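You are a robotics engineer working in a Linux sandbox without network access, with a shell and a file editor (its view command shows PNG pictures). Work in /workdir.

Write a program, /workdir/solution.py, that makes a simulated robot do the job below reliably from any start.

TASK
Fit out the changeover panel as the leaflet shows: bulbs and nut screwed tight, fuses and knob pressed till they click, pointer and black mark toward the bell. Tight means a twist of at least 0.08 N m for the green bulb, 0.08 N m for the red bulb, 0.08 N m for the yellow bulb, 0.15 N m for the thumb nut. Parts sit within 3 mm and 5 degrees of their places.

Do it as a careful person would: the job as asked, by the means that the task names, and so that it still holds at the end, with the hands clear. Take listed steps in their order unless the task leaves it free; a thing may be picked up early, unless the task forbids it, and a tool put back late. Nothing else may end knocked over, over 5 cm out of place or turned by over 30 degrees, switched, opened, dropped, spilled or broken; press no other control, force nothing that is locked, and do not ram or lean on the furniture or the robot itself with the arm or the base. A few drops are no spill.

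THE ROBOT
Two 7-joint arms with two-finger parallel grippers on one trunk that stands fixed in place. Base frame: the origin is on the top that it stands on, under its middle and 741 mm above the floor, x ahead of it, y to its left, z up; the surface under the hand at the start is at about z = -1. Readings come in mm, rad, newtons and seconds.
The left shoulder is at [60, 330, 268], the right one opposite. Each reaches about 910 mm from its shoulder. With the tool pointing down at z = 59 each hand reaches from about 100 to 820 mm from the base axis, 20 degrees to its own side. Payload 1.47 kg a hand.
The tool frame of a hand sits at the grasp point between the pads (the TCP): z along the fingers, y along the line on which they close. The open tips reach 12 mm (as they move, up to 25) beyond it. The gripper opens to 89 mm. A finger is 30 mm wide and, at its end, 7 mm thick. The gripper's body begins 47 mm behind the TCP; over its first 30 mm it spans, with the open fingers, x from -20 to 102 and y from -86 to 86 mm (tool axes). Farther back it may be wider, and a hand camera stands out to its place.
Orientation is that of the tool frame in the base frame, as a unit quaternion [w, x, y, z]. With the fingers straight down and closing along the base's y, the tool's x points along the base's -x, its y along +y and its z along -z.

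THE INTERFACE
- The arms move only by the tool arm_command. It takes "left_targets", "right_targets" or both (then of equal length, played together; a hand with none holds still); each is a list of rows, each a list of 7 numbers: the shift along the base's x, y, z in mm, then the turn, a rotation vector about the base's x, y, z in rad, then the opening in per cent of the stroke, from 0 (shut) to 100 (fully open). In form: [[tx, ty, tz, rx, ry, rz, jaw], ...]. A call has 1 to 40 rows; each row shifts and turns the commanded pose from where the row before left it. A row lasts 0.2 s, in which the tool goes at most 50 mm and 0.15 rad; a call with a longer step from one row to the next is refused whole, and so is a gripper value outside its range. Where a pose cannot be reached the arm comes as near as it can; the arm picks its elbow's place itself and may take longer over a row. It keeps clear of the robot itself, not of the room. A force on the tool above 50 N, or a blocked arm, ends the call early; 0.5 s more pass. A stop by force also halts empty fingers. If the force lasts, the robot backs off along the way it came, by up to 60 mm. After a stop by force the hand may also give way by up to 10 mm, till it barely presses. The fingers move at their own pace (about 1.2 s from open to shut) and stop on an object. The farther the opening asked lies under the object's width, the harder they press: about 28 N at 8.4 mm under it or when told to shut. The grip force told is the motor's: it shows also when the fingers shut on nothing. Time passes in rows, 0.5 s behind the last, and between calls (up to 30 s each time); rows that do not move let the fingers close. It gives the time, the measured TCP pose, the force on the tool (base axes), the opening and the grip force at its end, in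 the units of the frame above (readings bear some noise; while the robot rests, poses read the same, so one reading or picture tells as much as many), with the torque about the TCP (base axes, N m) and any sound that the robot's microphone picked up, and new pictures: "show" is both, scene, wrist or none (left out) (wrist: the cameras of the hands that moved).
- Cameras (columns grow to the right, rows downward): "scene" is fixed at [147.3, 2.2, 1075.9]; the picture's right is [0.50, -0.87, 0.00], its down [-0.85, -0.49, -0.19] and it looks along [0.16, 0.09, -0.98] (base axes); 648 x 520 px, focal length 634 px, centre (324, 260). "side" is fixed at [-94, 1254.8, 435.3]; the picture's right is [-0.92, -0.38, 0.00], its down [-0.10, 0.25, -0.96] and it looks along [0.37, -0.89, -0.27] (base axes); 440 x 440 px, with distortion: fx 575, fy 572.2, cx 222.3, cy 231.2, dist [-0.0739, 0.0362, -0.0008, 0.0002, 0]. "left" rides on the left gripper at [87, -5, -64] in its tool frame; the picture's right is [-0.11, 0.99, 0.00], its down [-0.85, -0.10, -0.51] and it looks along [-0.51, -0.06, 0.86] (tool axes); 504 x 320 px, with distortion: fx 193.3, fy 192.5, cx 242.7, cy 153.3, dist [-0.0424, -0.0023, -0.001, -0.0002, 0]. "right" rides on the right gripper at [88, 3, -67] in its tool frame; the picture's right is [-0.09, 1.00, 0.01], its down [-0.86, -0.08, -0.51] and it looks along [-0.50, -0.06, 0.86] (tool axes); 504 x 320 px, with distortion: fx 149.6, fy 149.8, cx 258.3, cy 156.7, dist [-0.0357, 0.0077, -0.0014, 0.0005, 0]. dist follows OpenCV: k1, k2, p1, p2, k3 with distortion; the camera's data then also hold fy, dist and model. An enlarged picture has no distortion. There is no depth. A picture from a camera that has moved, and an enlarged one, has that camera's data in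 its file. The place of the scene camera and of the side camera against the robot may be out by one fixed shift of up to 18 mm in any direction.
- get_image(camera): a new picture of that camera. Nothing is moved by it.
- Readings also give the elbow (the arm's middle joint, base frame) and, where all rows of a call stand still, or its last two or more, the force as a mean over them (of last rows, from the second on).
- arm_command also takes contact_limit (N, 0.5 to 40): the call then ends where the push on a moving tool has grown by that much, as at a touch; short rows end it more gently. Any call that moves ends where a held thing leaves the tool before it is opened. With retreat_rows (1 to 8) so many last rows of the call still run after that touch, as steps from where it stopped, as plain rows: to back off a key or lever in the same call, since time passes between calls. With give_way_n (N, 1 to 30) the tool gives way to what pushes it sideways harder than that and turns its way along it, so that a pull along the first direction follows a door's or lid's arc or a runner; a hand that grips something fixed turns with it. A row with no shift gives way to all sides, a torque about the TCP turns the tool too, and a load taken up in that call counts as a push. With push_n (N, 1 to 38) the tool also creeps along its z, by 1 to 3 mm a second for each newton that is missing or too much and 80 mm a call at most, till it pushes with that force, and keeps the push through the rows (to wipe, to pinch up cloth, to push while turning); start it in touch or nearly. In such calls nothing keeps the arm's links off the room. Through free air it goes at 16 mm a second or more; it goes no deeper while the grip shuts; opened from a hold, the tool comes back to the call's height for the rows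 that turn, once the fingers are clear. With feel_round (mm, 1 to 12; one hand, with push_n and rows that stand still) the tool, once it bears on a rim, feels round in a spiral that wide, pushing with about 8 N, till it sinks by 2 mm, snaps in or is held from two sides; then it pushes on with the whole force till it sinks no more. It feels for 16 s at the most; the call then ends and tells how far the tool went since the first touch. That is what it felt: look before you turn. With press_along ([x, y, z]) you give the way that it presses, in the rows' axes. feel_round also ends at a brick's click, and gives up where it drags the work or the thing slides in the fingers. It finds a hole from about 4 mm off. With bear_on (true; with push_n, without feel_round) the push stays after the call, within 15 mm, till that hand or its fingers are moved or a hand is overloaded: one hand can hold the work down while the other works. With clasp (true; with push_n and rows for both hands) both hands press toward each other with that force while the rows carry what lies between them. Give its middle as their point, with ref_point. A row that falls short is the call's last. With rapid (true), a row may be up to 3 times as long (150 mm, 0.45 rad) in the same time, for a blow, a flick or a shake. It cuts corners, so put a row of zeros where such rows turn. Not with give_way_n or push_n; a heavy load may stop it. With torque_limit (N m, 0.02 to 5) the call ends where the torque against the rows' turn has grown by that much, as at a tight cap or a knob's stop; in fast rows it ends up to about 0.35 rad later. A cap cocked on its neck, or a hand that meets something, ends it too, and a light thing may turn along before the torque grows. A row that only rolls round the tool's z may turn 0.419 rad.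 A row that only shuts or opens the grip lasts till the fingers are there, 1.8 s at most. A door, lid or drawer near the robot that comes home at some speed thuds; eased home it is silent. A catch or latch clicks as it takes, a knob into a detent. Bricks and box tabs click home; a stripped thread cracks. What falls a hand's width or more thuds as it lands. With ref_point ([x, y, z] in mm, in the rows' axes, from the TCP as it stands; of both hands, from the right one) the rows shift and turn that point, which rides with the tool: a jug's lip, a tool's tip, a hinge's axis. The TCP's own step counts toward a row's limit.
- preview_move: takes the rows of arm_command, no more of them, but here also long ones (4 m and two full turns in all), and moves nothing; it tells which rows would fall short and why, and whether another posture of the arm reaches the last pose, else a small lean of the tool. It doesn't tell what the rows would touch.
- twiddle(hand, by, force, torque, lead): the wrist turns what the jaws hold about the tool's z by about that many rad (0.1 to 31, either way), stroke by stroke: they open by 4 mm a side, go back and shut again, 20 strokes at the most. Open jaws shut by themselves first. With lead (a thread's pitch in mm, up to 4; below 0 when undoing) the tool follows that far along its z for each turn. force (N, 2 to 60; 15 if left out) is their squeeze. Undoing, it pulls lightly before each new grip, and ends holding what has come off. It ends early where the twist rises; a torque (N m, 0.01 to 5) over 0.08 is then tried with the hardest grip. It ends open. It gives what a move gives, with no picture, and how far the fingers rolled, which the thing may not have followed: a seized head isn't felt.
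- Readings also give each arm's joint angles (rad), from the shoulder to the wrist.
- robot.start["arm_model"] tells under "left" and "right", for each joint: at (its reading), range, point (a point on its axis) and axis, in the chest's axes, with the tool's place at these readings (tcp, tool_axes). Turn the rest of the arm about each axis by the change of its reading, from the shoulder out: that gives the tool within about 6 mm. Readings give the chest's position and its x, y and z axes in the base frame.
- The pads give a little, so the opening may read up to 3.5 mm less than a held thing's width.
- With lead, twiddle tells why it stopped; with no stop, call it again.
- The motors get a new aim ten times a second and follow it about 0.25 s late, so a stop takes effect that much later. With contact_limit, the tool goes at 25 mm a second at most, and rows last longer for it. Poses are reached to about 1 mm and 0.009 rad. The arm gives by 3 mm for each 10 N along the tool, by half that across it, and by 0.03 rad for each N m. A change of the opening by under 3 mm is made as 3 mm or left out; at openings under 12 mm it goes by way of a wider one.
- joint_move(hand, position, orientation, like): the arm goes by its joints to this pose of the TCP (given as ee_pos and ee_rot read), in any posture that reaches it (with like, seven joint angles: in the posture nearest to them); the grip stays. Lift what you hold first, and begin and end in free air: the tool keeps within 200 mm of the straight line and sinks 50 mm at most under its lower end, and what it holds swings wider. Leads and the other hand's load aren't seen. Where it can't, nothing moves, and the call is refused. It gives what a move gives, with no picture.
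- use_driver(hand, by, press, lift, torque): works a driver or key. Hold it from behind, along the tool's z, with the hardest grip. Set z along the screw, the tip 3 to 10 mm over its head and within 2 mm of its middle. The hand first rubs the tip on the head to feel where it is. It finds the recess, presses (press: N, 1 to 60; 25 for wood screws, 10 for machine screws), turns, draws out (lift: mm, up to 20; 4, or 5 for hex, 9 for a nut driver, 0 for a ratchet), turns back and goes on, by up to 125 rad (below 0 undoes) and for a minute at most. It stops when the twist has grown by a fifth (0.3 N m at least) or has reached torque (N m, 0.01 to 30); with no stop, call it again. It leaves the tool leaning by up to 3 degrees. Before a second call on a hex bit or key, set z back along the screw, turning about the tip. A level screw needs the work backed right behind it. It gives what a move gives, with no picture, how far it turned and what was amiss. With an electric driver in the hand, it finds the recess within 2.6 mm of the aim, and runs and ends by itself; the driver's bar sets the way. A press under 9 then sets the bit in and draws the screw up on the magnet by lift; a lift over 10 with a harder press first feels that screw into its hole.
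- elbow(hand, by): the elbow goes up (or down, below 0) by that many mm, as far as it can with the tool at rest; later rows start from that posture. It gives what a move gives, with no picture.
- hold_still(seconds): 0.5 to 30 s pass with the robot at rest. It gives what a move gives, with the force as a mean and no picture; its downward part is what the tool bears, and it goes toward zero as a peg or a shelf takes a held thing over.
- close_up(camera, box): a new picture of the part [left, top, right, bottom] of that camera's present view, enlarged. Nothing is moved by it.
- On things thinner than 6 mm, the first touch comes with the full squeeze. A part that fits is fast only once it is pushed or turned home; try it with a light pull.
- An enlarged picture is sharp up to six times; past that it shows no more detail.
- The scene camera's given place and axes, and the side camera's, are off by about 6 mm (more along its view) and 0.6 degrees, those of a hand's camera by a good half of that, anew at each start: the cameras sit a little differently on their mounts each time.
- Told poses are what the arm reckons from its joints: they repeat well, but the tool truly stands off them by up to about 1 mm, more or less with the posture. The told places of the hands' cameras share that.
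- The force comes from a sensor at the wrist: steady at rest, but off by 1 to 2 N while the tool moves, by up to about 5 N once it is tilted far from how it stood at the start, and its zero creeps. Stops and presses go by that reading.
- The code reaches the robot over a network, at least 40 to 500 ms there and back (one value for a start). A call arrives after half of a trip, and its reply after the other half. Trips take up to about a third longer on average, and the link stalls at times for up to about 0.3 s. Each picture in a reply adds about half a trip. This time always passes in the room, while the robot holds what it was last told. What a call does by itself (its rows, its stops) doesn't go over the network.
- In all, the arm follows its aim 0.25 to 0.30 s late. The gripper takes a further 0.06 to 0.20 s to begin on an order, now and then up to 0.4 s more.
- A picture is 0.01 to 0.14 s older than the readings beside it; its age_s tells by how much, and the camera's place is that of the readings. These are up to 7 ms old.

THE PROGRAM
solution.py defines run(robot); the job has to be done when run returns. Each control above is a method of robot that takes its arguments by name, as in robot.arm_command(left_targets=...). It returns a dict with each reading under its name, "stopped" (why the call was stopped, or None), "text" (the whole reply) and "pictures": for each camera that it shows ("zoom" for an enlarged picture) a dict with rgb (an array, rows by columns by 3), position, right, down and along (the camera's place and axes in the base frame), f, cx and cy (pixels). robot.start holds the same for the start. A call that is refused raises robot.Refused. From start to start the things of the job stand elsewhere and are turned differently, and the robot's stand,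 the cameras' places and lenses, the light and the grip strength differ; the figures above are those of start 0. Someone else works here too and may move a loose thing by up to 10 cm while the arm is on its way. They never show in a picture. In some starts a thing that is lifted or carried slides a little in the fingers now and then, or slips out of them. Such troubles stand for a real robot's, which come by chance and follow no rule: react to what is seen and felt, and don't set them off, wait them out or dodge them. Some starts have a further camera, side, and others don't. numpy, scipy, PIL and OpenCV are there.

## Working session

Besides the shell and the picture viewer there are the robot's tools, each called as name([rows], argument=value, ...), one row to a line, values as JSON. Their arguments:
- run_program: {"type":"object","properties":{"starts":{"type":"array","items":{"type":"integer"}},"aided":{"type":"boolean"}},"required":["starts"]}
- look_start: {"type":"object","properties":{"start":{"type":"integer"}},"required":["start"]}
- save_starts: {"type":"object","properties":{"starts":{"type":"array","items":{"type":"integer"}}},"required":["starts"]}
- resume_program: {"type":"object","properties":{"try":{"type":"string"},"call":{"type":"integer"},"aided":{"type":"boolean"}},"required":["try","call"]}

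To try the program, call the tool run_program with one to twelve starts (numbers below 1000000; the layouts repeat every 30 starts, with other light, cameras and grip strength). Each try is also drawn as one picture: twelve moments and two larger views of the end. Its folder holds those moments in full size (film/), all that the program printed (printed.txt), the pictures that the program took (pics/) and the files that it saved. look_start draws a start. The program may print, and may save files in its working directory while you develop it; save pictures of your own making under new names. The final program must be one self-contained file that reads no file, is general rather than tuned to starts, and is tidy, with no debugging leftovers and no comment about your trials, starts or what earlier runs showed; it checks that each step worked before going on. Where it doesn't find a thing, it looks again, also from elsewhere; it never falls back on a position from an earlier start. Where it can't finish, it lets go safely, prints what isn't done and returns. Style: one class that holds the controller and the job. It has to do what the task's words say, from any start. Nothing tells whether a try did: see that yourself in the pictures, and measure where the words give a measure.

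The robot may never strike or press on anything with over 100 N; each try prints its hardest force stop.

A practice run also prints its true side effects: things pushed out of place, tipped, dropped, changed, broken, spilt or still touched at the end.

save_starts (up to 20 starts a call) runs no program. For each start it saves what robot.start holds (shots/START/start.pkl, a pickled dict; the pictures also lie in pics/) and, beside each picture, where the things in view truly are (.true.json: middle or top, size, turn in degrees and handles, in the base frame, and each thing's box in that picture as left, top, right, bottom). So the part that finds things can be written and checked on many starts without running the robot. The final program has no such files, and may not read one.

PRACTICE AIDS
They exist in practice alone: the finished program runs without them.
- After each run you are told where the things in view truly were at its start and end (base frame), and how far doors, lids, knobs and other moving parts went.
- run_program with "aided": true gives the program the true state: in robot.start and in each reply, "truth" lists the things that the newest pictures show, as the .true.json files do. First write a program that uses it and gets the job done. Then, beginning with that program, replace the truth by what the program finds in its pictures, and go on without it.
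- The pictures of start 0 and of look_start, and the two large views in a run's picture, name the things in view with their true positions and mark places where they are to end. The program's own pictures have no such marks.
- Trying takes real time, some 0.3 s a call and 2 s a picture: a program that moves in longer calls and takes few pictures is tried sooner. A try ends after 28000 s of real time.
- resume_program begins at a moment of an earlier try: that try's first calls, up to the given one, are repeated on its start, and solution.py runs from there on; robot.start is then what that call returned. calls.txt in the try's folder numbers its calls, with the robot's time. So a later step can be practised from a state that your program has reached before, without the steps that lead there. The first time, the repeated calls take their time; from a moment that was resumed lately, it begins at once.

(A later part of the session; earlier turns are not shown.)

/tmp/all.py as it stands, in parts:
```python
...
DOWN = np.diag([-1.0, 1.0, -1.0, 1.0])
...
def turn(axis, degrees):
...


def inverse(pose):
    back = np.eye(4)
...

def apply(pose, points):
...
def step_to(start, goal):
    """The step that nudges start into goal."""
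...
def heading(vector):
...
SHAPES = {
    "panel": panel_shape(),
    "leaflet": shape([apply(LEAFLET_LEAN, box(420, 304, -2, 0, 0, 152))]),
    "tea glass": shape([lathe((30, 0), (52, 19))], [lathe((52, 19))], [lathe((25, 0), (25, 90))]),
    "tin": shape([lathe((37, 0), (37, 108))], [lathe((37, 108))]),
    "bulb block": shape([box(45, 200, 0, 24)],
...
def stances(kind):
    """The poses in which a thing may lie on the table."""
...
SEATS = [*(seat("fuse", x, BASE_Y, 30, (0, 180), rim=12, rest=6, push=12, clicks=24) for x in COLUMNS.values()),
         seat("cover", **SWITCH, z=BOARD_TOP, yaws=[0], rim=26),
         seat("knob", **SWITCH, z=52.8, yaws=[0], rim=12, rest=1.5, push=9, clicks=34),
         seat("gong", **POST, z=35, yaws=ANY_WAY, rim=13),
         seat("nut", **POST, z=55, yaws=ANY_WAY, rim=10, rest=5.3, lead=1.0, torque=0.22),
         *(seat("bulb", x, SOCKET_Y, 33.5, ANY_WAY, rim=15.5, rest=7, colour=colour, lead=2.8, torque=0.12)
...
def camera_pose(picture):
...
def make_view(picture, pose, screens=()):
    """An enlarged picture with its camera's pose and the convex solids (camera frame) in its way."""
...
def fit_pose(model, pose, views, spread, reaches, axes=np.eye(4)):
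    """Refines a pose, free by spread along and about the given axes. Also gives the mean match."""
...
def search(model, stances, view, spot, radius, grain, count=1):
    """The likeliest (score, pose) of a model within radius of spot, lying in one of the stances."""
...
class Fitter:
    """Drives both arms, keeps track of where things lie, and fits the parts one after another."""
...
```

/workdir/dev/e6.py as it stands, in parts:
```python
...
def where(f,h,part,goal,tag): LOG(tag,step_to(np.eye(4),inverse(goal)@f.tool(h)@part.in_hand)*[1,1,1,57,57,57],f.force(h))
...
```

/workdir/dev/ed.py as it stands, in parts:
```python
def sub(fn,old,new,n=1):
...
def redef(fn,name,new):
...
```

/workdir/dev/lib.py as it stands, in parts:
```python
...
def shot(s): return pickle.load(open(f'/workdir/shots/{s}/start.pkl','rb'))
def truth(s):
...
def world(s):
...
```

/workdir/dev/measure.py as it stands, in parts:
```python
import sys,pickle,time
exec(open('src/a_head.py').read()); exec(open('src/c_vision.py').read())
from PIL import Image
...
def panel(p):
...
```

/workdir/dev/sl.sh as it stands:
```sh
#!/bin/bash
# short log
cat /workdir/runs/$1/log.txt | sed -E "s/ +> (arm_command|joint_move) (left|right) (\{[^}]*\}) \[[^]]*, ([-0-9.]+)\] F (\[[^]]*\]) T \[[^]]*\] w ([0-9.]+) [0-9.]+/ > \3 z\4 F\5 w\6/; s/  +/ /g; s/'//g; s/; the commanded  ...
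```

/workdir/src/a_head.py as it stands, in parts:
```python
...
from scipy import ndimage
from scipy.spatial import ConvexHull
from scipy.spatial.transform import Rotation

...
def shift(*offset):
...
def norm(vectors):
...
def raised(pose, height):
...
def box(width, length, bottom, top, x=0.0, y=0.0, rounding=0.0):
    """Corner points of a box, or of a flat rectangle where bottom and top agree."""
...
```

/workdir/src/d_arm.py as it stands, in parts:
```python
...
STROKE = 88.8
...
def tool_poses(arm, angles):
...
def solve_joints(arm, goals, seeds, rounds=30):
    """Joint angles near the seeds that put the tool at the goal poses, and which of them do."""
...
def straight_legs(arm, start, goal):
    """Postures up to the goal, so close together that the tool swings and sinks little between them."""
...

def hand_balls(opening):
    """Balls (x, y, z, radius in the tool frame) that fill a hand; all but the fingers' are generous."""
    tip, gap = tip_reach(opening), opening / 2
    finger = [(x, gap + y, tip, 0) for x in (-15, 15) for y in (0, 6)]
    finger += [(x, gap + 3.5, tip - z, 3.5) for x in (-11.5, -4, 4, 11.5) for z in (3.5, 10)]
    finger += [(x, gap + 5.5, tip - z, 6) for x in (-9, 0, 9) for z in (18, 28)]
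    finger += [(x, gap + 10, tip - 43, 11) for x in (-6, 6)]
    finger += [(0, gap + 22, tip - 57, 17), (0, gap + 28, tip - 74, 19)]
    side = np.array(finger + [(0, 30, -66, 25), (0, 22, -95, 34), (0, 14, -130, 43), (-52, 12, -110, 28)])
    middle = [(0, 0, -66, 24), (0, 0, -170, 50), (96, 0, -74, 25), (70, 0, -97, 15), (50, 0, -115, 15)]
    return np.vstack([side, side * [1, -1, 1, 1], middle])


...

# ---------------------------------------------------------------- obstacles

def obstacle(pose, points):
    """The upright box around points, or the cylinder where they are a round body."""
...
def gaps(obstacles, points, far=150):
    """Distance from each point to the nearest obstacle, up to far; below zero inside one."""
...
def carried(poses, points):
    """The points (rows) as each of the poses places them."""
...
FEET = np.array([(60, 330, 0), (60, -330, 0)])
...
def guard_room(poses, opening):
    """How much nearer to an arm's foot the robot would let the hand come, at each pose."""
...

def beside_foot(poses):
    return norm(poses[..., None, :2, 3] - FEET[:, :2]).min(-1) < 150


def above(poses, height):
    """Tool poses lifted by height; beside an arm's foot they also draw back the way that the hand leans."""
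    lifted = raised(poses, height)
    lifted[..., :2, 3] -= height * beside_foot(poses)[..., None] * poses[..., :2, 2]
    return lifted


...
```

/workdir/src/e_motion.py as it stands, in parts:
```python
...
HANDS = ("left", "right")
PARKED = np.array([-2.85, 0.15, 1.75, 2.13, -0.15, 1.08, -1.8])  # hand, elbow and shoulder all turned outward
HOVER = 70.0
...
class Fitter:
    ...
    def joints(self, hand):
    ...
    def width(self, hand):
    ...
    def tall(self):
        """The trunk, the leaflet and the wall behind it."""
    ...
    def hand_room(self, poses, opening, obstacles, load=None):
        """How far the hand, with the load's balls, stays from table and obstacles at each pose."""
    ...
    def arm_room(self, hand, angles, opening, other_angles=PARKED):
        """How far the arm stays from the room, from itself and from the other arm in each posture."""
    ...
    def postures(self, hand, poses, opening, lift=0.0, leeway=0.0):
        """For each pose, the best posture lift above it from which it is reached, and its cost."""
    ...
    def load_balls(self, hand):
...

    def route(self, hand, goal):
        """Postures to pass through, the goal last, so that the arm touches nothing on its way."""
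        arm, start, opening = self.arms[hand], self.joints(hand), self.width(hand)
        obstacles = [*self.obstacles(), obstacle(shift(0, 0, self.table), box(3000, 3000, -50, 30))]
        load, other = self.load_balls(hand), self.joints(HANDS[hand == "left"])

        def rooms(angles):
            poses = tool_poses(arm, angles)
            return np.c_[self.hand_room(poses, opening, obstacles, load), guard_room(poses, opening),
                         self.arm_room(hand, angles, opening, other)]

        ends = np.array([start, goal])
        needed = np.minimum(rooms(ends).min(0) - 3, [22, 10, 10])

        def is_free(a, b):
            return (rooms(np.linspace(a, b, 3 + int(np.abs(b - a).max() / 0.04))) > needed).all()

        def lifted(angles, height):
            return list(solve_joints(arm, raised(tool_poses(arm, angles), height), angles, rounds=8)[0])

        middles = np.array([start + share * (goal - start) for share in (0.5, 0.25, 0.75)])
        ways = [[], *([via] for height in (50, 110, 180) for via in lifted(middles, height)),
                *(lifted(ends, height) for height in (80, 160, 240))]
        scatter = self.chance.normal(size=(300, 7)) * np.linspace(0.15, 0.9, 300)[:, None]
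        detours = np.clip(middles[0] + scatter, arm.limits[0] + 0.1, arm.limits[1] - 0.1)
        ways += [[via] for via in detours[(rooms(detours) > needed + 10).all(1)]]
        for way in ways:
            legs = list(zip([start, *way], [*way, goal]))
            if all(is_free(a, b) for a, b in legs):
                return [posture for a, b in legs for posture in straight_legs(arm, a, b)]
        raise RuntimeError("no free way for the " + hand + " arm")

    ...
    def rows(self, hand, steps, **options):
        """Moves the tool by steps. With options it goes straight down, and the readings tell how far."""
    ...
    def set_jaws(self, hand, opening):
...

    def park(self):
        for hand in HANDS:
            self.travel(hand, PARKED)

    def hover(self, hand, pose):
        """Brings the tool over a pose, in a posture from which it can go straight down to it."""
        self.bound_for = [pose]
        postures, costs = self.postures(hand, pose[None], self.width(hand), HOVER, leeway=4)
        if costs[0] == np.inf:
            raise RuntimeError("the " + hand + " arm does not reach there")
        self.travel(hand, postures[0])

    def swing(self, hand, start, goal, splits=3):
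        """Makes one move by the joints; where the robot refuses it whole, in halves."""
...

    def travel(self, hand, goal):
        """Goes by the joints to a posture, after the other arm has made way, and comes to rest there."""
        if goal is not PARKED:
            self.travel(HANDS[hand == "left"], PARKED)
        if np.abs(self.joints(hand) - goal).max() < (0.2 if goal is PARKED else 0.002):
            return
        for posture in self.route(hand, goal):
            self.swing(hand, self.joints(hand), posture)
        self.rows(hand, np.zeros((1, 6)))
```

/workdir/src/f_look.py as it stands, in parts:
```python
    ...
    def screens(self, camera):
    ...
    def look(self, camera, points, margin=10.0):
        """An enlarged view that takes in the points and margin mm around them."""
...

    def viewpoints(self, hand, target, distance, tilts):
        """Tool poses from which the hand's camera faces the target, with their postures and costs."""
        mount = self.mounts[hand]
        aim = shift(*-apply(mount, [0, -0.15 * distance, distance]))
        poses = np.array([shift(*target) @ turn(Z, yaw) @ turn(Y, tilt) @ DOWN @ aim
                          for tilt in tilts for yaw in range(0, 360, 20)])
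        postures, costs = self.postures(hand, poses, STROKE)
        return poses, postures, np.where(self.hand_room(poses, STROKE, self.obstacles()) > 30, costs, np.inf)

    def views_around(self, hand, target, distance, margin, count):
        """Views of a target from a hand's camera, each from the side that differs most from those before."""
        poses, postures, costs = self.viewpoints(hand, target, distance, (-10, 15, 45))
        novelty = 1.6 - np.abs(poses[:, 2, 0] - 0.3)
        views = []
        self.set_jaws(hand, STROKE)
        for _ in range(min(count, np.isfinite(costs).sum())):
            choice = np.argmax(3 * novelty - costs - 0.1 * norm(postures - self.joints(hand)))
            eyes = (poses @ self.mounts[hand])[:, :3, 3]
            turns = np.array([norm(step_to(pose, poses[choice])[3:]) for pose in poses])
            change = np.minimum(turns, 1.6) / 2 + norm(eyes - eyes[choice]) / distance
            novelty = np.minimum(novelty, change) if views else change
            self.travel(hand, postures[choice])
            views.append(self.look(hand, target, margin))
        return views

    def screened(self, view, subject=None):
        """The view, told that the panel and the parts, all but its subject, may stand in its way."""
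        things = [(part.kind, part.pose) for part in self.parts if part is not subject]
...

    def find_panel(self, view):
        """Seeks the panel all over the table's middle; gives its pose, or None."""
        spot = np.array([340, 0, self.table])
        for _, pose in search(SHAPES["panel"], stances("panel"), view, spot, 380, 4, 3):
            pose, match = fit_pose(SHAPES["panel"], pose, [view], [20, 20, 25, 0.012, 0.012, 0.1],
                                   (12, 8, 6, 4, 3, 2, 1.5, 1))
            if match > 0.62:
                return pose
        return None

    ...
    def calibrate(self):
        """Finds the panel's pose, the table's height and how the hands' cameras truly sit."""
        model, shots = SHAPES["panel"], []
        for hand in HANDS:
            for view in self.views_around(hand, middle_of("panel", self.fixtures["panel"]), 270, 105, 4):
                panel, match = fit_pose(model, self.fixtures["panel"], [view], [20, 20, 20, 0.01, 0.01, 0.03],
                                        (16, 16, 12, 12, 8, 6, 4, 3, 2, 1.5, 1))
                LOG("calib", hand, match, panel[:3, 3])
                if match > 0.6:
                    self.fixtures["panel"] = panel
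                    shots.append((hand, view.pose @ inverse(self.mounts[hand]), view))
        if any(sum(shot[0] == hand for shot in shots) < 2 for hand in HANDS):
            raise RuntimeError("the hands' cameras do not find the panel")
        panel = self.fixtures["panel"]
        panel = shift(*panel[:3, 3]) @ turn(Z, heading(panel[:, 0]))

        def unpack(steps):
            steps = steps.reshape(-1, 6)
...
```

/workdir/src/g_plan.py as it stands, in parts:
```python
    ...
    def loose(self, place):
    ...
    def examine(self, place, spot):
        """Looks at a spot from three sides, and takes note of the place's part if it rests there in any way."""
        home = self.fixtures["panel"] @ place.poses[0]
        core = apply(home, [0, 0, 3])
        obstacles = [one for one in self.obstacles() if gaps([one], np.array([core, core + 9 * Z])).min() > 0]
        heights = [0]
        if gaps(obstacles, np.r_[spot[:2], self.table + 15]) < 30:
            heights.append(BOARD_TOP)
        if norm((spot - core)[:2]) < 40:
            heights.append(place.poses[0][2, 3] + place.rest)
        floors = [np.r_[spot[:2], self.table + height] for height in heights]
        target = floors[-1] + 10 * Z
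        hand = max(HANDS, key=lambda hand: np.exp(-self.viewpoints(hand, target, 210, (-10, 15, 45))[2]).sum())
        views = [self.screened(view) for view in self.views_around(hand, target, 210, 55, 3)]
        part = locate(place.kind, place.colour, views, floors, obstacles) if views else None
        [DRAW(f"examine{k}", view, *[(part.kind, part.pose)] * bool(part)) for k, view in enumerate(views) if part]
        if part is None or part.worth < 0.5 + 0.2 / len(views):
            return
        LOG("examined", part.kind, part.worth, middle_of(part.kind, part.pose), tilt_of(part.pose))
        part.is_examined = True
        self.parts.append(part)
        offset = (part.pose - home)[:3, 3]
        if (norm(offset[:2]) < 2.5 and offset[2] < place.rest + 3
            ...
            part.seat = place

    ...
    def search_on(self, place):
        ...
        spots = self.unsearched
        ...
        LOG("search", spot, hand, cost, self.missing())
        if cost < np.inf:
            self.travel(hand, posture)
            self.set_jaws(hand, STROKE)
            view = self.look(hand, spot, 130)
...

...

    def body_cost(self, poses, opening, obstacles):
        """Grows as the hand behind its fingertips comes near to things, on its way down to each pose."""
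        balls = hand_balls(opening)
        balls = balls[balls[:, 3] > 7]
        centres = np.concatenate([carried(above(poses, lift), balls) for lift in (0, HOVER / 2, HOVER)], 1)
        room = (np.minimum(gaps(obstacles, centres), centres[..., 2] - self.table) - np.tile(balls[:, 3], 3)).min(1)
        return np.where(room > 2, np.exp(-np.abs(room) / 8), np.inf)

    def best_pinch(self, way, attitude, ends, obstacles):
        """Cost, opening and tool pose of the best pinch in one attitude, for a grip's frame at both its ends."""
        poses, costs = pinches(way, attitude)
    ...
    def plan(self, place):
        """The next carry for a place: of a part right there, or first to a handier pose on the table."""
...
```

```bash
cd /workdir && cat dev/ed.py && cat > /tmp/e.py <<'E'
exec(open('/workdir/dev/ed.py').read())
sub('a_head.py','from scipy.spatial import ConvexHull\n','from scipy.sparse.csgraph import dijkstra\nfrom scipy.spatial import ConvexHull\n')
redef('e_motion.py','route','''    def route(self, hand, goal):
        """Postures to pass through, the goal last, so that the arm touches nothing on its way."""
        arm, ends, opening = self.arms[hand], np.array([self.joints(hand), goal]), self.width(hand)
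        things = [*self.things(), obstacle(shift(0, 0, self.table), box(3000, 3000, -50, 30))]
        load, other = self.load_balls(hand), self.joints(HANDS[hand == "left"])

        def rooms(angles):
            poses = tool_poses(arm, angles)
            return np.c_[self.hand_room(poses, opening, things, load),
                         self.hand_room(poses, opening, self.tall(), load),
                         guard_room(poses, opening), self.arm_room(hand, angles, opening, other)]

        def is_free(angles, at_ends=rooms(ends)):
            """Which postures have ample room; only near an end of the way may it be as tight as it is there."""
            away = np.maximum(norm(angles[:, None] - ends) - 0.15, 0)[..., None]
            needed = np.minimum((at_ends - 3 + away * [40, 30, 10, 10]).min(1), [25, 20, 10, 10])
            return (rooms(angles) > needed).all(1)

        line = np.linspace(*ends, 5)
        lifted = [solve_joints(arm, raised(tool_poses(arm, line), height), line, rounds=8)[0]
                  for height in (40, 80, 140, 220)]
        scatter = line + self.chance.normal(size=(80, 5, 7)) * np.linspace(0.1, 0.9, 80)[:, None, None]
        stops = np.clip(np.vstack([*lifted, *scatter]), arm.limits[0] + 0.1, arm.limits[1] - 0.1)
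        way = shortest_way(arm, np.vstack([ends, stops[is_free(stops)]]), is_free)
        if not way:
            raise RuntimeError("no free way for the " + hand + " arm")
        return [posture for leg in zip(way, way[1:]) for posture in straight_legs(arm, *leg)]
''')
sub('d_arm.py','def hand_balls(opening):','''def shortest_way(arm, postures, is_free):
    """The shortest chain of free legs from the first of the postures to the second; empty if none is found."""
    tools = tool_poses(arm, postures)[:, :3, 3]
    lengths = 1 + norm(postures[:, None] - postures) + norm(tools[:, None] - tools) / 150
    is_open = {}
    for _ in range(800):
        onward, chain = dijkstra(lengths, indices=1, return_predecessors=True)[1], [0]
        while onward[chain[-1]] > 0:
            chain.append(onward[chain[-1]])
        for a, b in zip(chain, chain[1:]):
            if (a, b) not in is_open:
                count = 3 + int(np.abs(postures[b] - postures[a]).max() / 0.03)
                is_open[a, b] = is_free(np.linspace(postures[a], postures[b], count)).all()
            if not is_open[a, b]:
                lengths[a, b] = lengths[b, a] = np.inf
                break
        else:
            return list(postures[chain]) if chain[1:] else []
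    return []


def hand_balls(opening):''')
redef('e_motion.py','obstacles','''    def things(self, ignore=()):
        """What stands low on the table, but for the parts in the hands and those to ignore."""
        ignore = [id(part) for part in (*ignore, *self.held.values())]
        things = [(part.kind, part.pose) for part in self.parts if id(part) not in ignore]
        things += [(kind, pose) for kind, pose in self.fixtures.items() if kind != "leaflet"]
        return [obstacle(pose, solid) for kind, pose in things for solid in SHAPES[kind].solids]

    def obstacles(self, ignore=()):
        return self.things(ignore) + self.tall()
''')
E
python3 /tmp/e.py; cat dev/plan.py dev/reach2.py
```

```text
def sub(fn,old,new,n=1):
    p='/workdir/'+fn; s=open(p).read()
    assert s.count(old)>=1,(fn,old[:60]); assert n==0 or s.count(old)==n,(fn,'count',s.count(old),old[:60])
    open(p,'w').write(s.replace(old,new))
def redef(fn,name,new):
    "replace a function or method (up to the next blank line followed by a line of <= its indentation)"
    import re
    p='/workdir/'+fn; L=open(p).read().split('\n')
    i=[k for k,l in enumerate(L) if re.match(r'(    )?def '+name+r'\(',l)]; assert len(i)==1,(name,i); i=i[0]
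    ind=len(L[i])-len(L[i].lstrip()); j=i+1
    while j<len(L) and (not L[j].strip() or len(L[j])-len(L[j].lstrip())>ind): j+=1
    if new:
        while not L[j-1].strip(): j-=1
    L[i:j]=new.strip('\n').split('\n') if new else []
    open(p,'w').write('\n'.join(L))
exec(open('dev/lib.py').read())
for s in map(int,sys.argv[1:]):
    f=world(s); t0=time.time(); out=[]
    for pl in SEATS:
        for k in range(4):
            try: p=f.plan(pl); part=p.part
            except RuntimeError: part=f.loose(pl)[0]; out.append(f"{pl.kind[0]}:NONE{part.pose[:2,3].round()}"); break
            T=part.pose@p.hold.pose
            if not p.is_last or p.cost>3.4: out.append(f"{pl.kind[0]}:{p.hand[0]} {p.cost:.1f} w{p.hold.width:.0f}/{p.hold.opening:.0f} a{degrees_between(T[:3,2],-Z):.0f}{'u' if T[2,0]>0.01 else 'd'}"+('' if p.is_last else f' {part.pose[:2,3].round()}>{p.goal[:2,3].round()}'.replace('.','')))
            part.pose=p.goal
            if p.is_last: break
        part.seat=pl; part.pose=f.fixtures['panel']@pl.poses[0]
    print(s,f'{time.time()-t0:.0f}s',' | '.join(out),flush=True)
exec(open('dev/reach.py').read().split('rng=')[0])
rng=np.random.default_rng(int(sys.argv[1])); C=[]
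for s in range(int(sys.argv[1]),int(sys.argv[2])):
    f=world(s)
    for pl in SEATS[2:8]:
        part=f.loose(pl)[0]; P0=part.pose; m=middle_of(part.kind,P0)*[1,1,0]
        for k in range(2):
            for _ in range(200):
                an=rng.uniform(0,6.28); ctr=[*FEET,0*X][rng.integers(3)]; part.pose=shift(*(ctr+rng.uniform(100,125)*np.array([np.cos(an),np.sin(an),0])))@turn(Z,rng.uniform(0,360))@shift(*-m)@P0
                pts=apply(part.pose,SHAPES[part.kind].points); pts[:,2]=f.table+3
                if gaps(f.obstacles([part]),np.vstack([pts,pts.mean(0)])).min()>10 and pts[:,0].min()>-10: break
            c,nh=can(f,part); C.append(c)
            if c>6: print(s,k,part.kind,middle_of(part.kind,part.pose)[:2].round(),round(heading(part.pose[:,1])),round(c,1),nh,flush=True)
        part.pose=P0
print(len(C))Traceback (most recent call last):
  File "/tmp/e.py", line 2, in <module>
    sub('a_head.py','from scipy.spatial import ConvexHull\n','from scipy.sparse.csgraph import dijkstra\nfrom scipy.spatial import ConvexHull\n')
    ~~~^^^^^^^^^^^^^^^^^^^^^^^^^^^^^^^^^^^^^^^^^^^^^^^^^^^^^^^^^^^^^^^^^^^^^^^^^^^^^^^^^^^^^^^^^^^^^^^^^^^^^^^^^^^^^^^^^^^^^^^^^^^^^^^^^^^^^^^^^^
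  File "<string>", line 2, in sub
FileNotFoundError: [Errno 2] No such file or directory: '/workdir/a_head.py'
```

```bash
cd /workdir && sed -i "s|p='/workdir/'+fn|p='/workdir/'+('' if '/' in fn else 'src/')+fn|" dev/ed.py && python3 /tmp/e.py && cat > /tmp/e2.py <<'E'
exec(open('/workdir/dev/ed.py').read())
redef('f_look.py','find_panel','''    def find_panel(self, view, spot=(340, 0), radius=380):
        """Seeks the panel within radius of a spot on the table; gives its pose, or None."""
        for _, pose in search(SHAPES["panel"], stances("panel"), view, np.r_[spot, self.table], radius, 4, 3):
            pose, match = fit_pose(SHAPES["panel"], pose, [view], [20, 20, 25, 0.012, 0.012, 0.1],
                                   (12, 12, 8, 6, 4, 3, 2, 1.5, 1))
            LOG("calib", match, pose[:3, 3], heading(pose[:, 0]))
            if match > 0.62:
                return pose
        return None
''')
sub('f_look.py','''                panel, match = fit_pose(model, self.fixtures["panel"], [view], [20, 20, 20, 0.01, 0.01, 0.03],
                                        (16, 16, 12, 12, 8, 6, 4, 3, 2, 1.5, 1))
                LOG("calib", hand, match, panel[:3, 3])
                if match > 0.6:
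''','''                panel = self.find_panel(view, self.fixtures["panel"][:2, 3], 120)
                if panel is not None:
''')
E
python3 /tmp/e2.py; cat runs/031_start12/pics/023_zoom.json; cat > /tmp/t.py <<'E'
exec(open('/workdir/dev/lib.py').read())
for run in sorted(glob.glob('/workdir/runs/031_*')):
    s=int(run.split('start')[1]); f=Fitter(SimpleNamespace(start=shot(s)))
    tp=[t for t in truth(s) if 'panel' in t['name']][0]; print(s,tp['centre'],tp['yaw'],tp['foot_top_z'][0])
    out=[]
    def LOG(*a): out.append(round(a[1],2))
    t0=time.time()
    for k,fn in enumerate(sorted(glob.glob(run+'/pics/0??_zoom.json'))[9:17]):
        d=json.load(open(fn)); d['rgb']=np.array(Image.open(fn[:-4]+'png').convert('RGB'))
        v=make_view(d,camera_pose(d),f.screens(HANDS[k//4]))
        p=f.find_panel(v,np.array(tp['centre'][:2])+[20,-20],120)
        out.append(None if p is None else str((p[:3,3]-[*tp['centre'][:2],tp['foot_top_z'][0]]).round().astype(int)))
    print('  ',*out,round(time.time()-t0))
E
python3 /tmp/t.py
```

```text
{"position": [284.8, -123.2, 293.7], "right": [-0.272, 0.9623, -0.003], "down": [0.9434, 0.2672, 0.1966], "along": [0.19, 0.0507, -0.9804], "f": 404.6, "cx": 253.3, "cy": 220.5, "age_s": 0.119}10 [330.0, -192.0, 23.0] -94.0 -9.0
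   0.92 [-2  2 -5] 0.92 [ 0 -3 -5] 0.91 [-3 -1 -5] 0.91 [ 3  1 -5] 0.9 [ 0  1 -3] 0.91 [-1  1 -3] 0.89 [-1 -1 -3] 0.9 [ 0  1 -3] 9
11 [382.0, -142.0, 32.0] -77.0 -1.0
   0.92 [ 0 -4  0] 0.88 [ 1  5 -1] 0.89 [-4  3 -1] 0.91 [ 4  0 -1] 0.88 [-3 -3  1] 0.87 [0 4 1] 0.88 [3 1 1] 0.9 [-5  1  1] 9
12 [305.0, -141.0, 23.0] -86.0 -9.0
   0.91 [ 0 -5  0] 0.94 [2 3 0] 0.94 [-4  3  0] 0.94 [3 3 0] 0.9 [0 1 4] 0.9 [4 0 3] 0.91 [ 0 -3  3] 0.93 [0 1 4] 9
14 [280.0, -109.0, 27.0] 19.0 -6.0
   0.93 [0 1 3] 0.93 [ 0 -1  2] 0.94 [1 1 2] 0.93 [-1 -1  2] 0.91 [-1  0 -3] 0.93 [ 0  1 -3] 0.92 [ 1  1 -3] 0.92 [ 0  0 -4] 9
18 [297.0, 38.0, 27.0] -103.0 -5.0
   0.94 [-3 -1 -3] 0.91 [ 0  2 -4] 0.93 [ 1  1 -4] 0.92 [-1  2 -4] 0.92 [-2  4  2] 0.9 [ 4 -1  1] 0.91 [-1 -4  1] 0.91 [ 0 -3  3] 9
36 [289.0, 192.0, 29.0] -80.0 -3.0
   0.91 [ 3 -3  1] 0.87 [-1  1  0] 0.87 [2 1 0] 0.89 [-1 -2  1] 0.89 [5 3 2] 0.9 [-4 -4  3] 0.9 [ 3 -5  2] 0.91 [-3  4  2] 9
4 [357.0, -85.0, 23.0] -72.0 -10.0
   0.92 [-3 -1  1] 0.92 [3 0 0] 0.92 [ 1 -4  0] 0.92 [ 1 -2  1] 0.86 [-1  4  3] 0.87 [ 2 -4  1] 0.87 [-4 -4  1] 0.88 [-1 -4  4] 9
48 [346.0, 232.0, 31.0] -103.0 -2.0
   0.94 [-1  5 -7] 0.92 [-6 -4 -5] 0.93 [ 3 -7 -5] 0.94 [ 4  1 -8] 0.91 [1 5 8] 0.9 [ 3 -4  7] 0.91 [-5 -3  6] 0.92 [-1 -3  8] 9
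6 [343.0, -205.0, 26.0] -80.0 -6.0
   0.94 [-4 -1  0] 0.91 [ 3  1 -2] 0.94 [-2  3 -1] 0.93 [ 0 -3  2] 0.9 [ 1  1 -9] 0.93 [-4  0 -9] 0.91 [-1  4 -8] 0.94 [-1 -4 -9] 9
7 [309.0, -61.0, 26.0] -77.0 -6.0
   0.9 [-1 -2 -1] 0.88 [ 0  1 -1] 0.88 [ 1  0 -2] 0.9 [-2  1 -2] 0.91 [-2  0  6] 0.92 [5 2 5] 0.92 [ 2 -4  5] 0.93 [-1  5  5] 9
```

```bash
cd /workdir && cat > /tmp/e.py <<'E'
exec(open('/workdir/dev/ed.py').read())
sub('e_motion.py','''        if not way:
            raise RuntimeError("no free way for the " + hand + " arm")
''','')
sub('e_motion.py','"""Postures to pass through, the goal last, so that the arm touches nothing on its way."""','"""Postures to pass through, the goal last, so that the arm touches nothing; none if there is no way."""')
redef('e_motion.py','park','''    def park(self):
        if not all(self.travel(hand, PARKED) for hand in HANDS):
            raise RuntimeError("an arm finds no free way aside")
''')
sub('e_motion.py','''        if costs[0] == np.inf:
            raise RuntimeError("the " + hand + " arm does not reach there")
        self.travel(hand, postures[0])
''','''        if costs[0] == np.inf or not self.travel(hand, postures[0]):
            raise RuntimeError("the " + hand + " arm finds no free way there")
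''')
redef('e_motion.py','travel','''    def travel(self, hand, goal):
        """Goes by the joints to a posture, after the other arm has made way; says whether there was a way."""
        if goal is not PARKED:
            self.travel(HANDS[hand == "left"], PARKED)
        if np.abs(self.joints(hand) - goal).max() < (0.2 if goal is PARKED else 0.002):
            return True
        way = self.route(hand, goal)
        LOG("way", hand, tool_poses(self.arms[hand], np.reshape(way, (-1, 7)))[:, :3, 3].round().astype(int).tolist())
        for posture in way:
            self.swing(hand, self.joints(hand), posture)
        self.rows(hand, np.zeros((1, 6)))
        return bool(way)
''')
redef('f_look.py','viewpoints','''    def viewpoints(self, hand, target, distance, tilts):
        """Tool poses from which the hand's camera faces the target, with their postures and costs."""
        mount = self.mounts[hand]
        aim = shift(*-apply(mount, [0, -0.15 * distance, distance]))
        poses = np.array([shift(*target) @ turn(Z, yaw) @ turn(Y, tilt) @ DOWN @ aim
                          for tilt in tilts for yaw in range(0, 360, 20)])
        postures, costs = self.postures(hand, poses, STROKE)
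        costs += 3 * (gaps(self.tall(), np.linspace(target, (poses @ mount)[:, :3, 3], 16)[3:]).min(0) < 20)
        return poses, postures, np.where(self.hand_room(poses, STROKE, self.obstacles()) > 30, costs, np.inf)
''')
redef('f_look.py','views_around','''    def views_around(self, hand, target, distance, margin, count):
        """Views of a target from a hand's camera, each from the side that differs most from those before."""
        poses, postures, costs = self.viewpoints(hand, target, distance, (-10, 15, 45))
        costs += min(self.setbacks, 3) * self.chance.uniform(0, 0.3, len(costs))
        eyes = (poses @ self.mounts[hand])[:, :3, 3]
        novelty = 1.6 - np.abs(poses[:, 2, 0] - 0.3)
        views = []
        self.set_jaws(hand, STROKE)
        for _ in range(count + 4):
            choice = np.argmax(3 * novelty - costs - 0.1 * norm(postures - self.joints(hand)))
            if len(views) < count and costs[choice] < np.inf and self.travel(hand, postures[choice]):
                turns = np.array([norm(step_to(pose, poses[choice])[3:]) for pose in poses])
                change = np.minimum(turns, 1.6) / 2 + norm(eyes - eyes[choice]) / distance
                novelty = np.minimum(novelty, change) if views else change
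                views.append(self.look(hand, target, margin))
            costs[choice] = np.inf
        return views
''')
sub('g_plan.py','''        if cost < np.inf:
            self.travel(hand, posture)
''','''        if cost < np.inf and self.travel(hand, posture):
''')
redef('g_plan.py','body_cost','''    def body_cost(self, poses, opening, obstacles):
        """Grows as the hand comes near to things on its way down to each pose; its tips count only at the top."""
        balls = hand_balls(opening)
        body = balls[balls[:, 3] > 7]
        stages = ((0, body), (HOVER / 2, body), (HOVER, balls))
        centres = np.concatenate([carried(above(poses, lift), some) for lift, some in stages], 1)
        radii = np.concatenate([some[:, 3] for _, some in stages])
        room = (np.minimum(gaps(obstacles, centres), centres[..., 2] - self.table) - radii).min(1)
        return np.where(room > 2, np.exp(-np.abs(room) / 8), np.inf)
''')
redef('d_arm.py','beside_foot','''def beside_foot(poses):
    """Which poses lie close to the foot of an arm or of the mast."""
    return norm(poses[..., None, :2, 3] - np.vstack([FEET, 0 * Z])[:, :2]).min(-1) < 150
''')
sub('d_arm.py',"beside an arm's foot they also draw back","beside a foot they also draw back")
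E
python3 /tmp/e.py; cat > dev/routes.py <<'E'
exec(open('/workdir/dev/lib.py').read())
def LOG(*a): pass
for s in map(int,sys.argv[1:]):
    f=world(s); f.state=dict(f.state); t0=time.time(); out=[]; TT=[0]; N=[0]
    def go(h,q,tag):
        if q is not PARKED: go(HANDS[h=='left'],PARKED,tag+'P')
        if np.abs(f.joints(h)-q).max()<0.01: return
        t=time.time(); R=f.route(h,q); t=time.time()-t; TT[0]+=t; N[0]+=len(R)
        P=tool_poses(f.arms[h],np.array([f.joints(h),*R]))[:,:3,3]
        if not R or len(R)>4 or t>3 or (f.held[h] is not None and P[:,2].max()>200): out.append(f"{tag}:{h[0]} n{len(R)} {t:.0f}s z{P[:,2].max():.0f}")
        f.state[h+'_joint angles']=q
    def hov(h,pose,tag):
        q,c=f.postures(h,pose[None],f.width(h),HOVER,leeway=4); go(h,q[0],tag)
    for h in HANDS: go(h,PARKED,'0')
    for pl in SEATS:
        for k in range(4):
            try: p=f.plan(pl); part=p.part
            except RuntimeError: part=f.loose(pl)[0]; out.append(f"{pl.kind[0]}:NONE{part.pose[:2,3].round()}"); break
            h=p.hand; f.state[h+'_grip_width']=p.hold.opening
            hov(h,part.pose@p.hold.pose,pl.kind[0]+'-pick')
            f.held[h]=part; part.in_hand=inverse(p.hold.pose); f.state[h+'_grip_width']=p.hold.width
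            hov(h,p.goal@p.hold.pose,pl.kind[0]+'-carry'); f.held[h]=None; f.state[h+'_grip_width']+=9
            part.pose=p.goal
            if p.is_last: break
        part.seat=pl; part.pose=f.fixtures['panel']@pl.poses[0]
    print(s,f'{time.time()-t0:.0f}s route {TT[0]:.0f}s legs {N[0]}',' | '.join(out),flush=True)
E
export OMP_NUM_THREADS=1 OPENBLAS_NUM_THREADS=1; (timeout 560 python3 dev/routes.py 36 4 0 1 2 3 5 6 7 8 > /tmp/r1.txt 2>&1 &); timeout 560 python3 dev/routes.py 48 9 10 11 12 13 14 15 16 17 18 19; cat /tmp/r1.txt
```

```text
48 42s route 10s legs 44 
9 40s route 14s legs 58 
10 45s route 13s legs 51 
11 47s route 12s legs 60 f-carry:r n2 1s z223 | b-carry:r n2 1s z204
12 59s route 31s legs 51 f-pick:l n4 12s z204 | f-carry:l n3 11s z206 | f-carry:l n2 0s z302
13 31s route 14s legs 48 b-carry:r n2 1s z217
14 49s route 25s legs 56 f-carry:r n2 1s z219 | f-pickP:r n4 3s z326 | b-pick:r n5 9s z208
15 33s route 15s legs 50 f-carry:l n2 1s z206 | b-carry:l n2 1s z201 | b-pickP:l n3 4s z343
16 48s route 15s legs 52 b-carry:l n2 1s z200 | b-carry:l n2 1s z238
17 56s route 12s legs 53 
18 68s route 12s legs 45 
36 77s route 15s legs 61 
4 43s route 15s legs 56 f-carry:l n2 0s z322
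0 36s route 8s legs 36 
1 33s route 10s legs 45 f-carry:r n2 0s z204 | b-carry:r n2 1s z217
2 59s route 18s legs 61 f-pick:r n4 4s z397 | f-carry:r n3 2s z232
3 24s route 8s legs 37 b-carry:l n2 1s z211
5 47s route 14s legs 38 b:NONE[332. 256.] | b-pickP:r n3 4s z339
6 80s route 18s legs 79 
7 50s route 18s legs 50 c-pickP:l n2 6s z324
8 41s route 11s legs 49 c-carry:r n2 0s z220
```

```bash
cd /workdir && dev/sl.sh 031_start6 220 | grep -A42 "PLAN gong" | head -70 | cut -c1-200; echo; dev/sl.sh 031_start18 200 | grep -B16 -A22 SETBACK
```

```text
[507 c272] PLAN gong right True 1.44 56 74 30.06 [ 166.17 -395.77 -6.53] 0.06 [ 424.63 -299.41 28.48] 0.00
[530 c281] refit gong 0.82 [ 0.02 0.23 -0.37 0.14 0.24 -1.09] 0.82 1.52
[535 c284] refit gong 0.79 [ 0.13 0. 0.06 0.07 -0.3 -0.37] 0.80 0.34
[539 c286] gripped 54.00 56 27.90 [-0.1 -0.1 -0.2]
[539 c287] > {} z91.8 F[0.0, -0.5, -0.3] w46.80 [stopped in row 5 (right hand): the held thing left the tool]
[540 c287] SETBACK gong it slipped out of the fingers 
[540 c287] SAVED 287
[545 c298] leads [[165.0, -285.0, 13.0], [585.0, -470.0, 13.0], [565.0, -575.0, 13.0]] []
[545 c298] PLAN gong right True 1.40 56 74 30.06 [ 173.26 -409.72 -6.54] 0.07 [ 424.63 -299.41 28.48] 0.00
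[575 c309] located [(np.float64(0.82), 0), (np.float64(0.82), 0), (np.float64(0.52), 177), (np.float64(0.52), 177), (np.float64(0.49), 168), (np.float64(0.49), 175), (np.float64(0.49), 171), (np.float
[575 c309] examined gong 0.82 [ 173.65 -409.78 3.77] 0.34
[575 c309] PLAN gong right True 1.41 56 74 30.17 [ 173.59 -409.79 -6.23] 0.34 [ 424.63 -299.41 28.48] 0.00
[601 c313] refit gong 0.92 [-0.38 0.27 -0.47 0.1 -0.05 -0.11] 0.91 0.13
[606 c316] refit gong 0.82 [-0.07 -0.01 -0.03 0.07 -0.08 -0.02] 0.82 0.24
[610 c318] gripped 54.30 56 27.60 [-0.1 -0.6 -0.1]
[610 c319] > {} z91.3 F[0.0, -0.5, -0.5] w47.10 [stopped in row 5 (right hand): the held thing left the tool]
[612 c319] SETBACK gong it slipped out of the fingers 
[612 c319] SAVED 319
[616 c330] leads [[165.0, -285.0, 13.0], [585.0, -470.0, 13.0], [180.0, -355.0, 13.0]] []
[616 c330] PLAN gong right True 1.23 56 74 30.14 [ 182.32 -437.79 -6.52] 0.17 [ 424.63 -299.41 28.48] 0.00
[640 c340] located [(np.float64(0.9), 0), (np.float64(0.9), 0), (np.float64(0.9), 0), (np.float64(0.59), 177), (np.float64(0.59), 177), (np.float64(0.59), 177), (np.float64(0.59), 177), (np.float64(0.
[640 c340] examined gong 0.90 [ 182.6 -437.49 3.53] 0.19
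[640 c340] PLAN gong right True 1.23 56 74 30.09 [ 182.57 -437.51 -6.47] 0.19 [ 424.63 -299.41 28.48] 0.00
[657 c344] refit gong 0.93 [-0.7 0.02 -0.28 0.26 0.52 -0.1 ] 0.93 0.36
[662 c347] refit gong 0.80 [-0.02 0.02 -0.08 0.02 -0.2 -0.3 ] 0.80 0.35
[666 c349] gripped 54.90 56 27.40 [ 0.4 -1. 0.1]
[667 c351] hold gong 0.69 [ 0.01 -0.04 -0.02 0. 0.11 0.01] 54.90
[667 c351] slid? 0.69 0.04 [ 0.04 -0. -0.05 -0.03 0.15 0.07] [-0.51 -0. -0.86]
[673 c355] hold gong 0.77 [ 0. 0. -0. -0. 0.02 0.01] 54.90
[673 c355] slid? 0.77 0.01 [-0.01 0. -0. 0.02 -0.02 0.04] [-0.5 0. -0.87]
[673 c356] panel 0.81 [ 0.77 -0.32 0.25] [-0.04 0. 0.09]
[676 c358] > {push_n: 5} z56.4 F[-1.9, -1.2, 5.4] w54.90 []
[679 c358] sunk gong [ 0.19 -0.3 -0.11 0.01 -0.14 -0.36]
[679 c359] > {push_n: 2} z56.4 F[-1.1, -1.0, 2.8] w54.90 []
[684 c362] inspect gong 0.86 [-0.2 -0.17 0.41 -0.54 -0.38 0.53]
[684 c362] SAVED 362
[684 c362] PLAN nut right True 0.86 22.50 40.50 0.01 [ 448.51 -478.11 -6.52] 0.01 [ 425.39 -299.74 48.48] 0.00
[692 c366] refit nut 0.92 [ 0.71 -0.46 -0.51 -0.06 -0.06 0.29] 0.92 0.18
[697 c369] refit nut 0.96 [ 0.11 -0.29 0.57 -0.18 -0.1 0.06] 0.96 0.11
[700 c371] gripped 21.90 22.50 23.00 [ 0.2 -0.8 -0.2]
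[702 c373] hold nut 0.79 [ 0.07 0.02 0.05 -0.03 0.17 0.01] 21.90
[702 c373] slid? 0.83 0.36 [-0.9 0.05 0.93 -0.09 -0.33 0.05] [ 0. -0. -1.]
[708 c377] hold nut 0.79 [ 0.01 -0.01 -0. 0. 0.08 0.01] 21.90
[708 c377] slid? 0.83 0.39 [-1.01 0.01 0.93 -0.02 -0.48 0.05] [-0. 0. -1.]
[708 c378] panel 0.85 [-1.14 -0.09 -0.24] [-0.12 -0.02 -0.47]
[711 c380] > {push_n: 5} z84.6 F[0.2, -0.8, 3.4] w21.90 []
[714 c380] sunk nut [-0.3 -0.18 5.91 -0.34 0.15 0.08]
[714 c381] > {push_n: 2} z84.6 F[3.2, -0.7, 1.5] w21.90 []
[723 c387] panel 0.88 [-0.04 -0.02 0.16] [-0.19 0.03 0.06]
[723 c388] inspect nut 0.90 [-0.12 -0.1 0.03 -0.15 0.07 -1.18]
[730 c392] > twiddle right {by: 31, torque: 0.22, lead: 1.0} [424.6, -300.0, 78.0] F [0.5, -0.6, -0.7] T [0.08, 0.08, 0.02] w 33.90 0.00 [fingers rolled: 18.5, strokes: 7]
[792 c393] > twiddle right {by: 31, torque: 0.22, lead: 1.0} [424.3, -299.9, 74.9] F [1.0, -0.7, -0.2] T [0.1, 0.15, 0.01] w 33.90 0.10 [fingers rolled: 15.708, strokes: 6]
[853 c394] > twiddle right {by: 31, torque: 0.22, lead: 1.0} [424.4, -300.2, 73.9] F [1.0, -0.3, -0.3] T [0.04, 0.14, 0.01] w 33.30 0.00 [fingers rolled: 3.718, strokes: 5, stopped: the twist at the w
[896 c394] screwed -3.53
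[897 c396] inspect nut 0.89 [-0.27 -0.64 -0.71 -0.07 -0.12 0.48]
[897 c396] SAVED 396
[897 c396] PLAN green bulb left True 2.48 28 46 29.98 [ 143.97 -171.29 7.6 ] 89.98 [389.42 -69.58 26.98] 0.00
[914 c404] refit bulb 0.92 [-0.18 -0.34 -0.45 0.11 -0.16 -0.22] 0.92 0.30
[918 c407] refit bulb 0.93 [ 0.1 0.14 -0.07 -0.06 -0.06 0. ] 0.93 0.05
[922 c409] gripped 27.90 28 22.50 [-0.4 -0.5 0.5]
[923 c411] hold bulb 0.74 [ 0.17 0.05 -0.35 -0.04 0.72 0.08] 27.90
[923 c411] slid? 0.84 0.38 [-0.87 0.15 0.79 -0.06 0.26 0.19] [ 0.49 -0. -0.87]
[932 c416] hold bulb 0.78 [-0.16 -0.02 0.06 -0.02 -0.29 0.06] 27.90
[932 c416] slid? 0.88 0.51 [-1.32 0.04 1.5 0.01 -0.38 0.01] [-0.87 0. -0.49]
[932 c417] panel 0.82 [-1.33 -0.65 0.16] [-0.08 0. 0.37]

[1017 c436] slid? 0.82 0.46 [-0.7 0.38 1. -0.23 0.5 0.06] [ 0.64 0. -0.77]
[1024 c441] hold bulb 0.78 [ 0.01 -0.03 -0.07 -0.08 0.11 0.06] 28.10
[1024 c441] slid? 0.81 0.17 [-0.49 0.04 0.44 -0.09 -0.15 -0.04] [-0.77 -0. -0.64]
[1024 c442] panel 0.73 [-3.59 2.75 -1.29] [ 0.1 0.08 -0.03]
[1027 c444] > {push_n: 5} z93.1 F[-0.2, 0.1, 3.2] w28.10 []
[1030 c444] sunk yellow bulb [-0.19 0.14 16.51 -0. 0.09 -0.09]
[1032 c446] hold bulb 0.76 [ 0.01 -0.03 -0.03 -0.05 0.05 0.04] 28.10
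[1032 c446] slid? 0.82 0.46 [-1.08 0.11 1.31 -0. -0.15 -0.2 ] [-0.77 -0. -0.63]
[1032 c447] panel 0.75 [-0.05 0.23 -0.63] [0.14 0.13 0.1 ]
[1034 c449] > {push_n: 5} z93.2 F[0.8, -1.3, 4.5] w28.10 []
[1037 c449] sunk yellow bulb [ 0.22 -0.25 16.56 -0.2 -0.18 -0.07]
[1037 c450] > {push_n: 5, feel_round: 2} z80.2 F[0.5, -0.2, 0.6] w27.20 [the left tool went since the first touch: [0.7, 0.1, -12.9], stopped in row 13 (left hand): it sank and bears again, or is held
[1047 c450] sunk yellow bulb [ 1.73 0.5 3.16 -0.26 -1.58 -1.97]
[1047 c451] > {push_n: 2} z80.2 F[0.2, 0.6, 2.6] w27.20 []
[1056 c457] panel 0.84 [ 2.95 -2.29 -0.65] [0.12 0.26 0.04]
[1056 c458] inspect yellow bulb 0.25 [ 0.14 -0.12 -0.39 0.26 0.27 0.4 ]
[1056 c458] SETBACK yellow bulb it does not sit squarely in its place 
[1056 c458] SAVED 458
[1064 c470] leads [[475.0, 20.0, 14.0], [395.0, -85.0, 14.0], [310.0, -105.0, 14.0]] []
[1064 c470] PLAN yellow bulb right False 3.77 28 33.00 30.02 [530.32 93.79 8.56] 89.98 [490. 110.35 8.58] 90.00
[1100 c482] located [(np.float64(0.79), 90), (np.float64(0.79), 90), (np.float64(0.78), 90), (np.float64(0.77), 90), (np.float64(0.77), 90), (np.float64(0.77), 90), (np.float64(0.41), 33), (np.float64
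[1100 c482] examined bulb 0.79 [539.33 65.03 8.12] 90.06
[1100 c482] PLAN yellow bulb left False 3.91 61 79 14.56 [530.58 94.09 8.15] 90.06 [550. 269.65 8.58] 90.00
[1119 c486] refit bulb 0.90 [ 0.31 0.36 -0.31 -0.11 0.04 -0.1 ] 0.90 0.09
[1123 c489] refit bulb 0.85 [-0.08 0.09 0.1 0.11 0.24 0.07] 0.84 0.08
[1126 c491] gripped 60.80 61 22.60 [0.6 0. 0.2]
[1128 c493] hold bulb 0.87 [-0.2 -0.53 -0.2 0.04 0.14 0.03] 60.80
[1134 c497] hold bulb 0.87 [ 0.02 -0.06 0.04 0.06 -0.05 -0.01] 60.80
[1137 c499] > {contact_limit: 3} z24.7 F[-0.4, 0.1, 0.8] w60.80 [stopped in row 8 (left hand)]
[1142 c501] PLAN yellow bulb left True 1.32 28 46 40.00 [550. 269.65 8.58] 90.00 [361.93 14.52 27.98] 0.00
[1149 c506] refit bulb 0.91 [ 0.23 0.4 -0.37 0.11 -0.01 -0.43] 0.91 0.07
[1154 c509] refit bulb 0.92 [ 0.03 -0.01 -0.36 0.1 0.03 0.03] 0.93 0.45
[1158 c511] gripped 27.20 28 21.80 [-0.3 0.4 0. ]
[1159 c513] hold bulb 0.78 [ 0.03 0.15 -0.03 -0.14 0.08 0.15] 27.20
[1159 c513] slid? 0.83 0.50 [-0.65 0.25 0.99 -0.07 0.69 -0.08] [ 0.64 -0. -0.77]
[1167 c518] hold bulb 0.81 [-0.01 -0.07 -0.01 -0.06 0.01 0.06] 27.20
[1167 c519] panel 0.73 [-3.25 2.66 -0.9 ] [0.15 0.1 0.01]
[1169 c521] > {push_n: 5} z93.6 F[-0.1, 0.6, 4.9] w27.20 []
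[1172 c521] sunk yellow bulb [ 0.14 -0.16 16.61 0.08 0.24 0.2 ]
```

```bash
cd /workdir && for r in runs/031_* runs/030_* runs/026_*; do echo $r $(grep -A6 "PLAN gong" $r/log.txt | grep -o "PLAN gong [a-z]* [A-Za-z]* [0-9.]* 56 [0-9.]* [0-9.]*\|gripped [0-9.]*" | sed 's/PLAN gong//' | tr '\n' ' '); done; dev/sl.sh 031_start18 200 | grep -A24 "c521\] sunk"; cat dev/mont2.py; python3 dev/mont2.py 2 031:18:442 031:18:446 031:18:457 031:18:519
```

```text
runs/031_start10 left True 0.67 56 74 15.04 gripped 55.60
runs/031_start11 left True 0.67 56 74 0.05 gripped 56.00
runs/031_start12
runs/031_start14 right True 0.67 56 74 14.95 gripped 55.10
runs/031_start18 left True 0.38 56 74 0.31 gripped 55.60
runs/031_start36 left True 1.04 56 74 30.12 left False 3.50 56 74 40.01
runs/031_start4
runs/031_start48 left True 0.45 56 74 0.10 gripped 55.70
runs/031_start6 right True 1.44 56 74 30.06 gripped 54.00 right True 1.40 56 74 30.06 right True 1.41 56 74 30.17 gripped 54.30 right True 1.23 56 74 30.14 right True 1.23 56 74 30.09 gripped 54.90
runs/031_start7 left True 0.63 56 74 14.93 gripped 55.90
runs/030_start2
runs/030_start6
runs/026_start2
runs/026_start6
[1172 c521] sunk yellow bulb [ 0.14 -0.16 16.61 0.08 0.24 0.2 ]
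[1173 c523] hold bulb 0.81 [ 0.02 0.04 -0.02 -0.03 0.05 0.02] 27.20
[1173 c524] panel 0.74 [ 0.23 0.17 -0.92] [0.14 0.1 0.01]
[1175 c526] > {push_n: 5} z93.6 F[0.1, 0.5, 4.7] w27.20 []
[1178 c526] sunk yellow bulb [ 0.51 -0.04 16.57 0.04 0.08 0.09]
[1178 c527] > {push_n: 5, feel_round: 2} z85.4 F[1.0, -0.4, 0.7] w27.50 [the left tool went since the first touch: [2.7, -2.6, -8.2], stopped in row 13 (left hand): it sank and bears again, or is held
[1184 c527] sunk yellow bulb [ 5.76 0.31 7.83 0.18 -1.9 -0.68]
[1184 c528] > {push_n: 2} z85.4 F[0.4, 0.6, 2.6] w27.50 []
[1194 c534] panel 0.87 [ 2.87 -2.75 -0.4 ] [ 0.05 0.19 -0.01]
[1194 c535] inspect yellow bulb 0.88 [ 0.07 -0.06 -0.56 -0.66 -0.24 -0.87]
[1200 c539] > twiddle left {by: 31, torque: 0.12, lead: 2.8} [362.3, 14.6, 80.1] F [0.3, 0.4, -0.1] T [-0.07, 0.07, 0.02] w 41.20 0.10 [fingers rolled: 15.307, strokes: 8, stopped: the twist at the wr
[1270 c539] screwed -0.65
[1271 c541] inspect yellow bulb 0.88 [ 0.64 0.22 -0.25 0.54 -0.7 -0.35]
[1271 c541] SAVED 541
[1278 c545] review fuse 0.89
[1278 c545] review fuse 0.94
[1278 c545] review fuse 0.92
[1278 c545] review cover 0.97
[1278 c545] review knob 0.91
[1278 c545] review gong 0.95
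[1278 c545] review nut 0.94
[1278 c545] review green bulb 0.92
[1278 c545] review red bulb 0.93
[1278 c545] review yellow bulb 0.98
[1278 c545] SAVED 545
import sys,glob,cv2,numpy as np
from PIL import Image
cols=int(sys.argv[1]); ims=[]; W=1512//cols
for a in sys.argv[2:]:
    r,s,n=a.split(':')
    for fn in sorted(glob.glob(f'/workdir/runs/{int(r):03d}_start{s}/'+(f'v{int(n):04d}_*' if n.isdigit() else n))):
        im=np.array(Image.open(fn).convert('RGB')); k=min(W/im.shape[1],(W*320//504)/im.shape[0]); im=cv2.resize(im,None,fx=k,fy=k,interpolation=cv2.INTER_AREA)
        c=np.zeros((W*320//504+1,W+1,3),np.uint8); c[:im.shape[0],:im.shape[1]]=im
        cv2.putText(c,s+' '+fn.split('/')[-1],(4,16),0,0.5,(255,255,0),1); ims.append(c)
while len(ims)%cols: ims.append(np.zeros_like(ims[0]))
Image.fromarray(np.vstack([np.hstack(ims[i:i+cols]) for i in range(0,len(ims),cols)])).save('/tmp/a.png')
```

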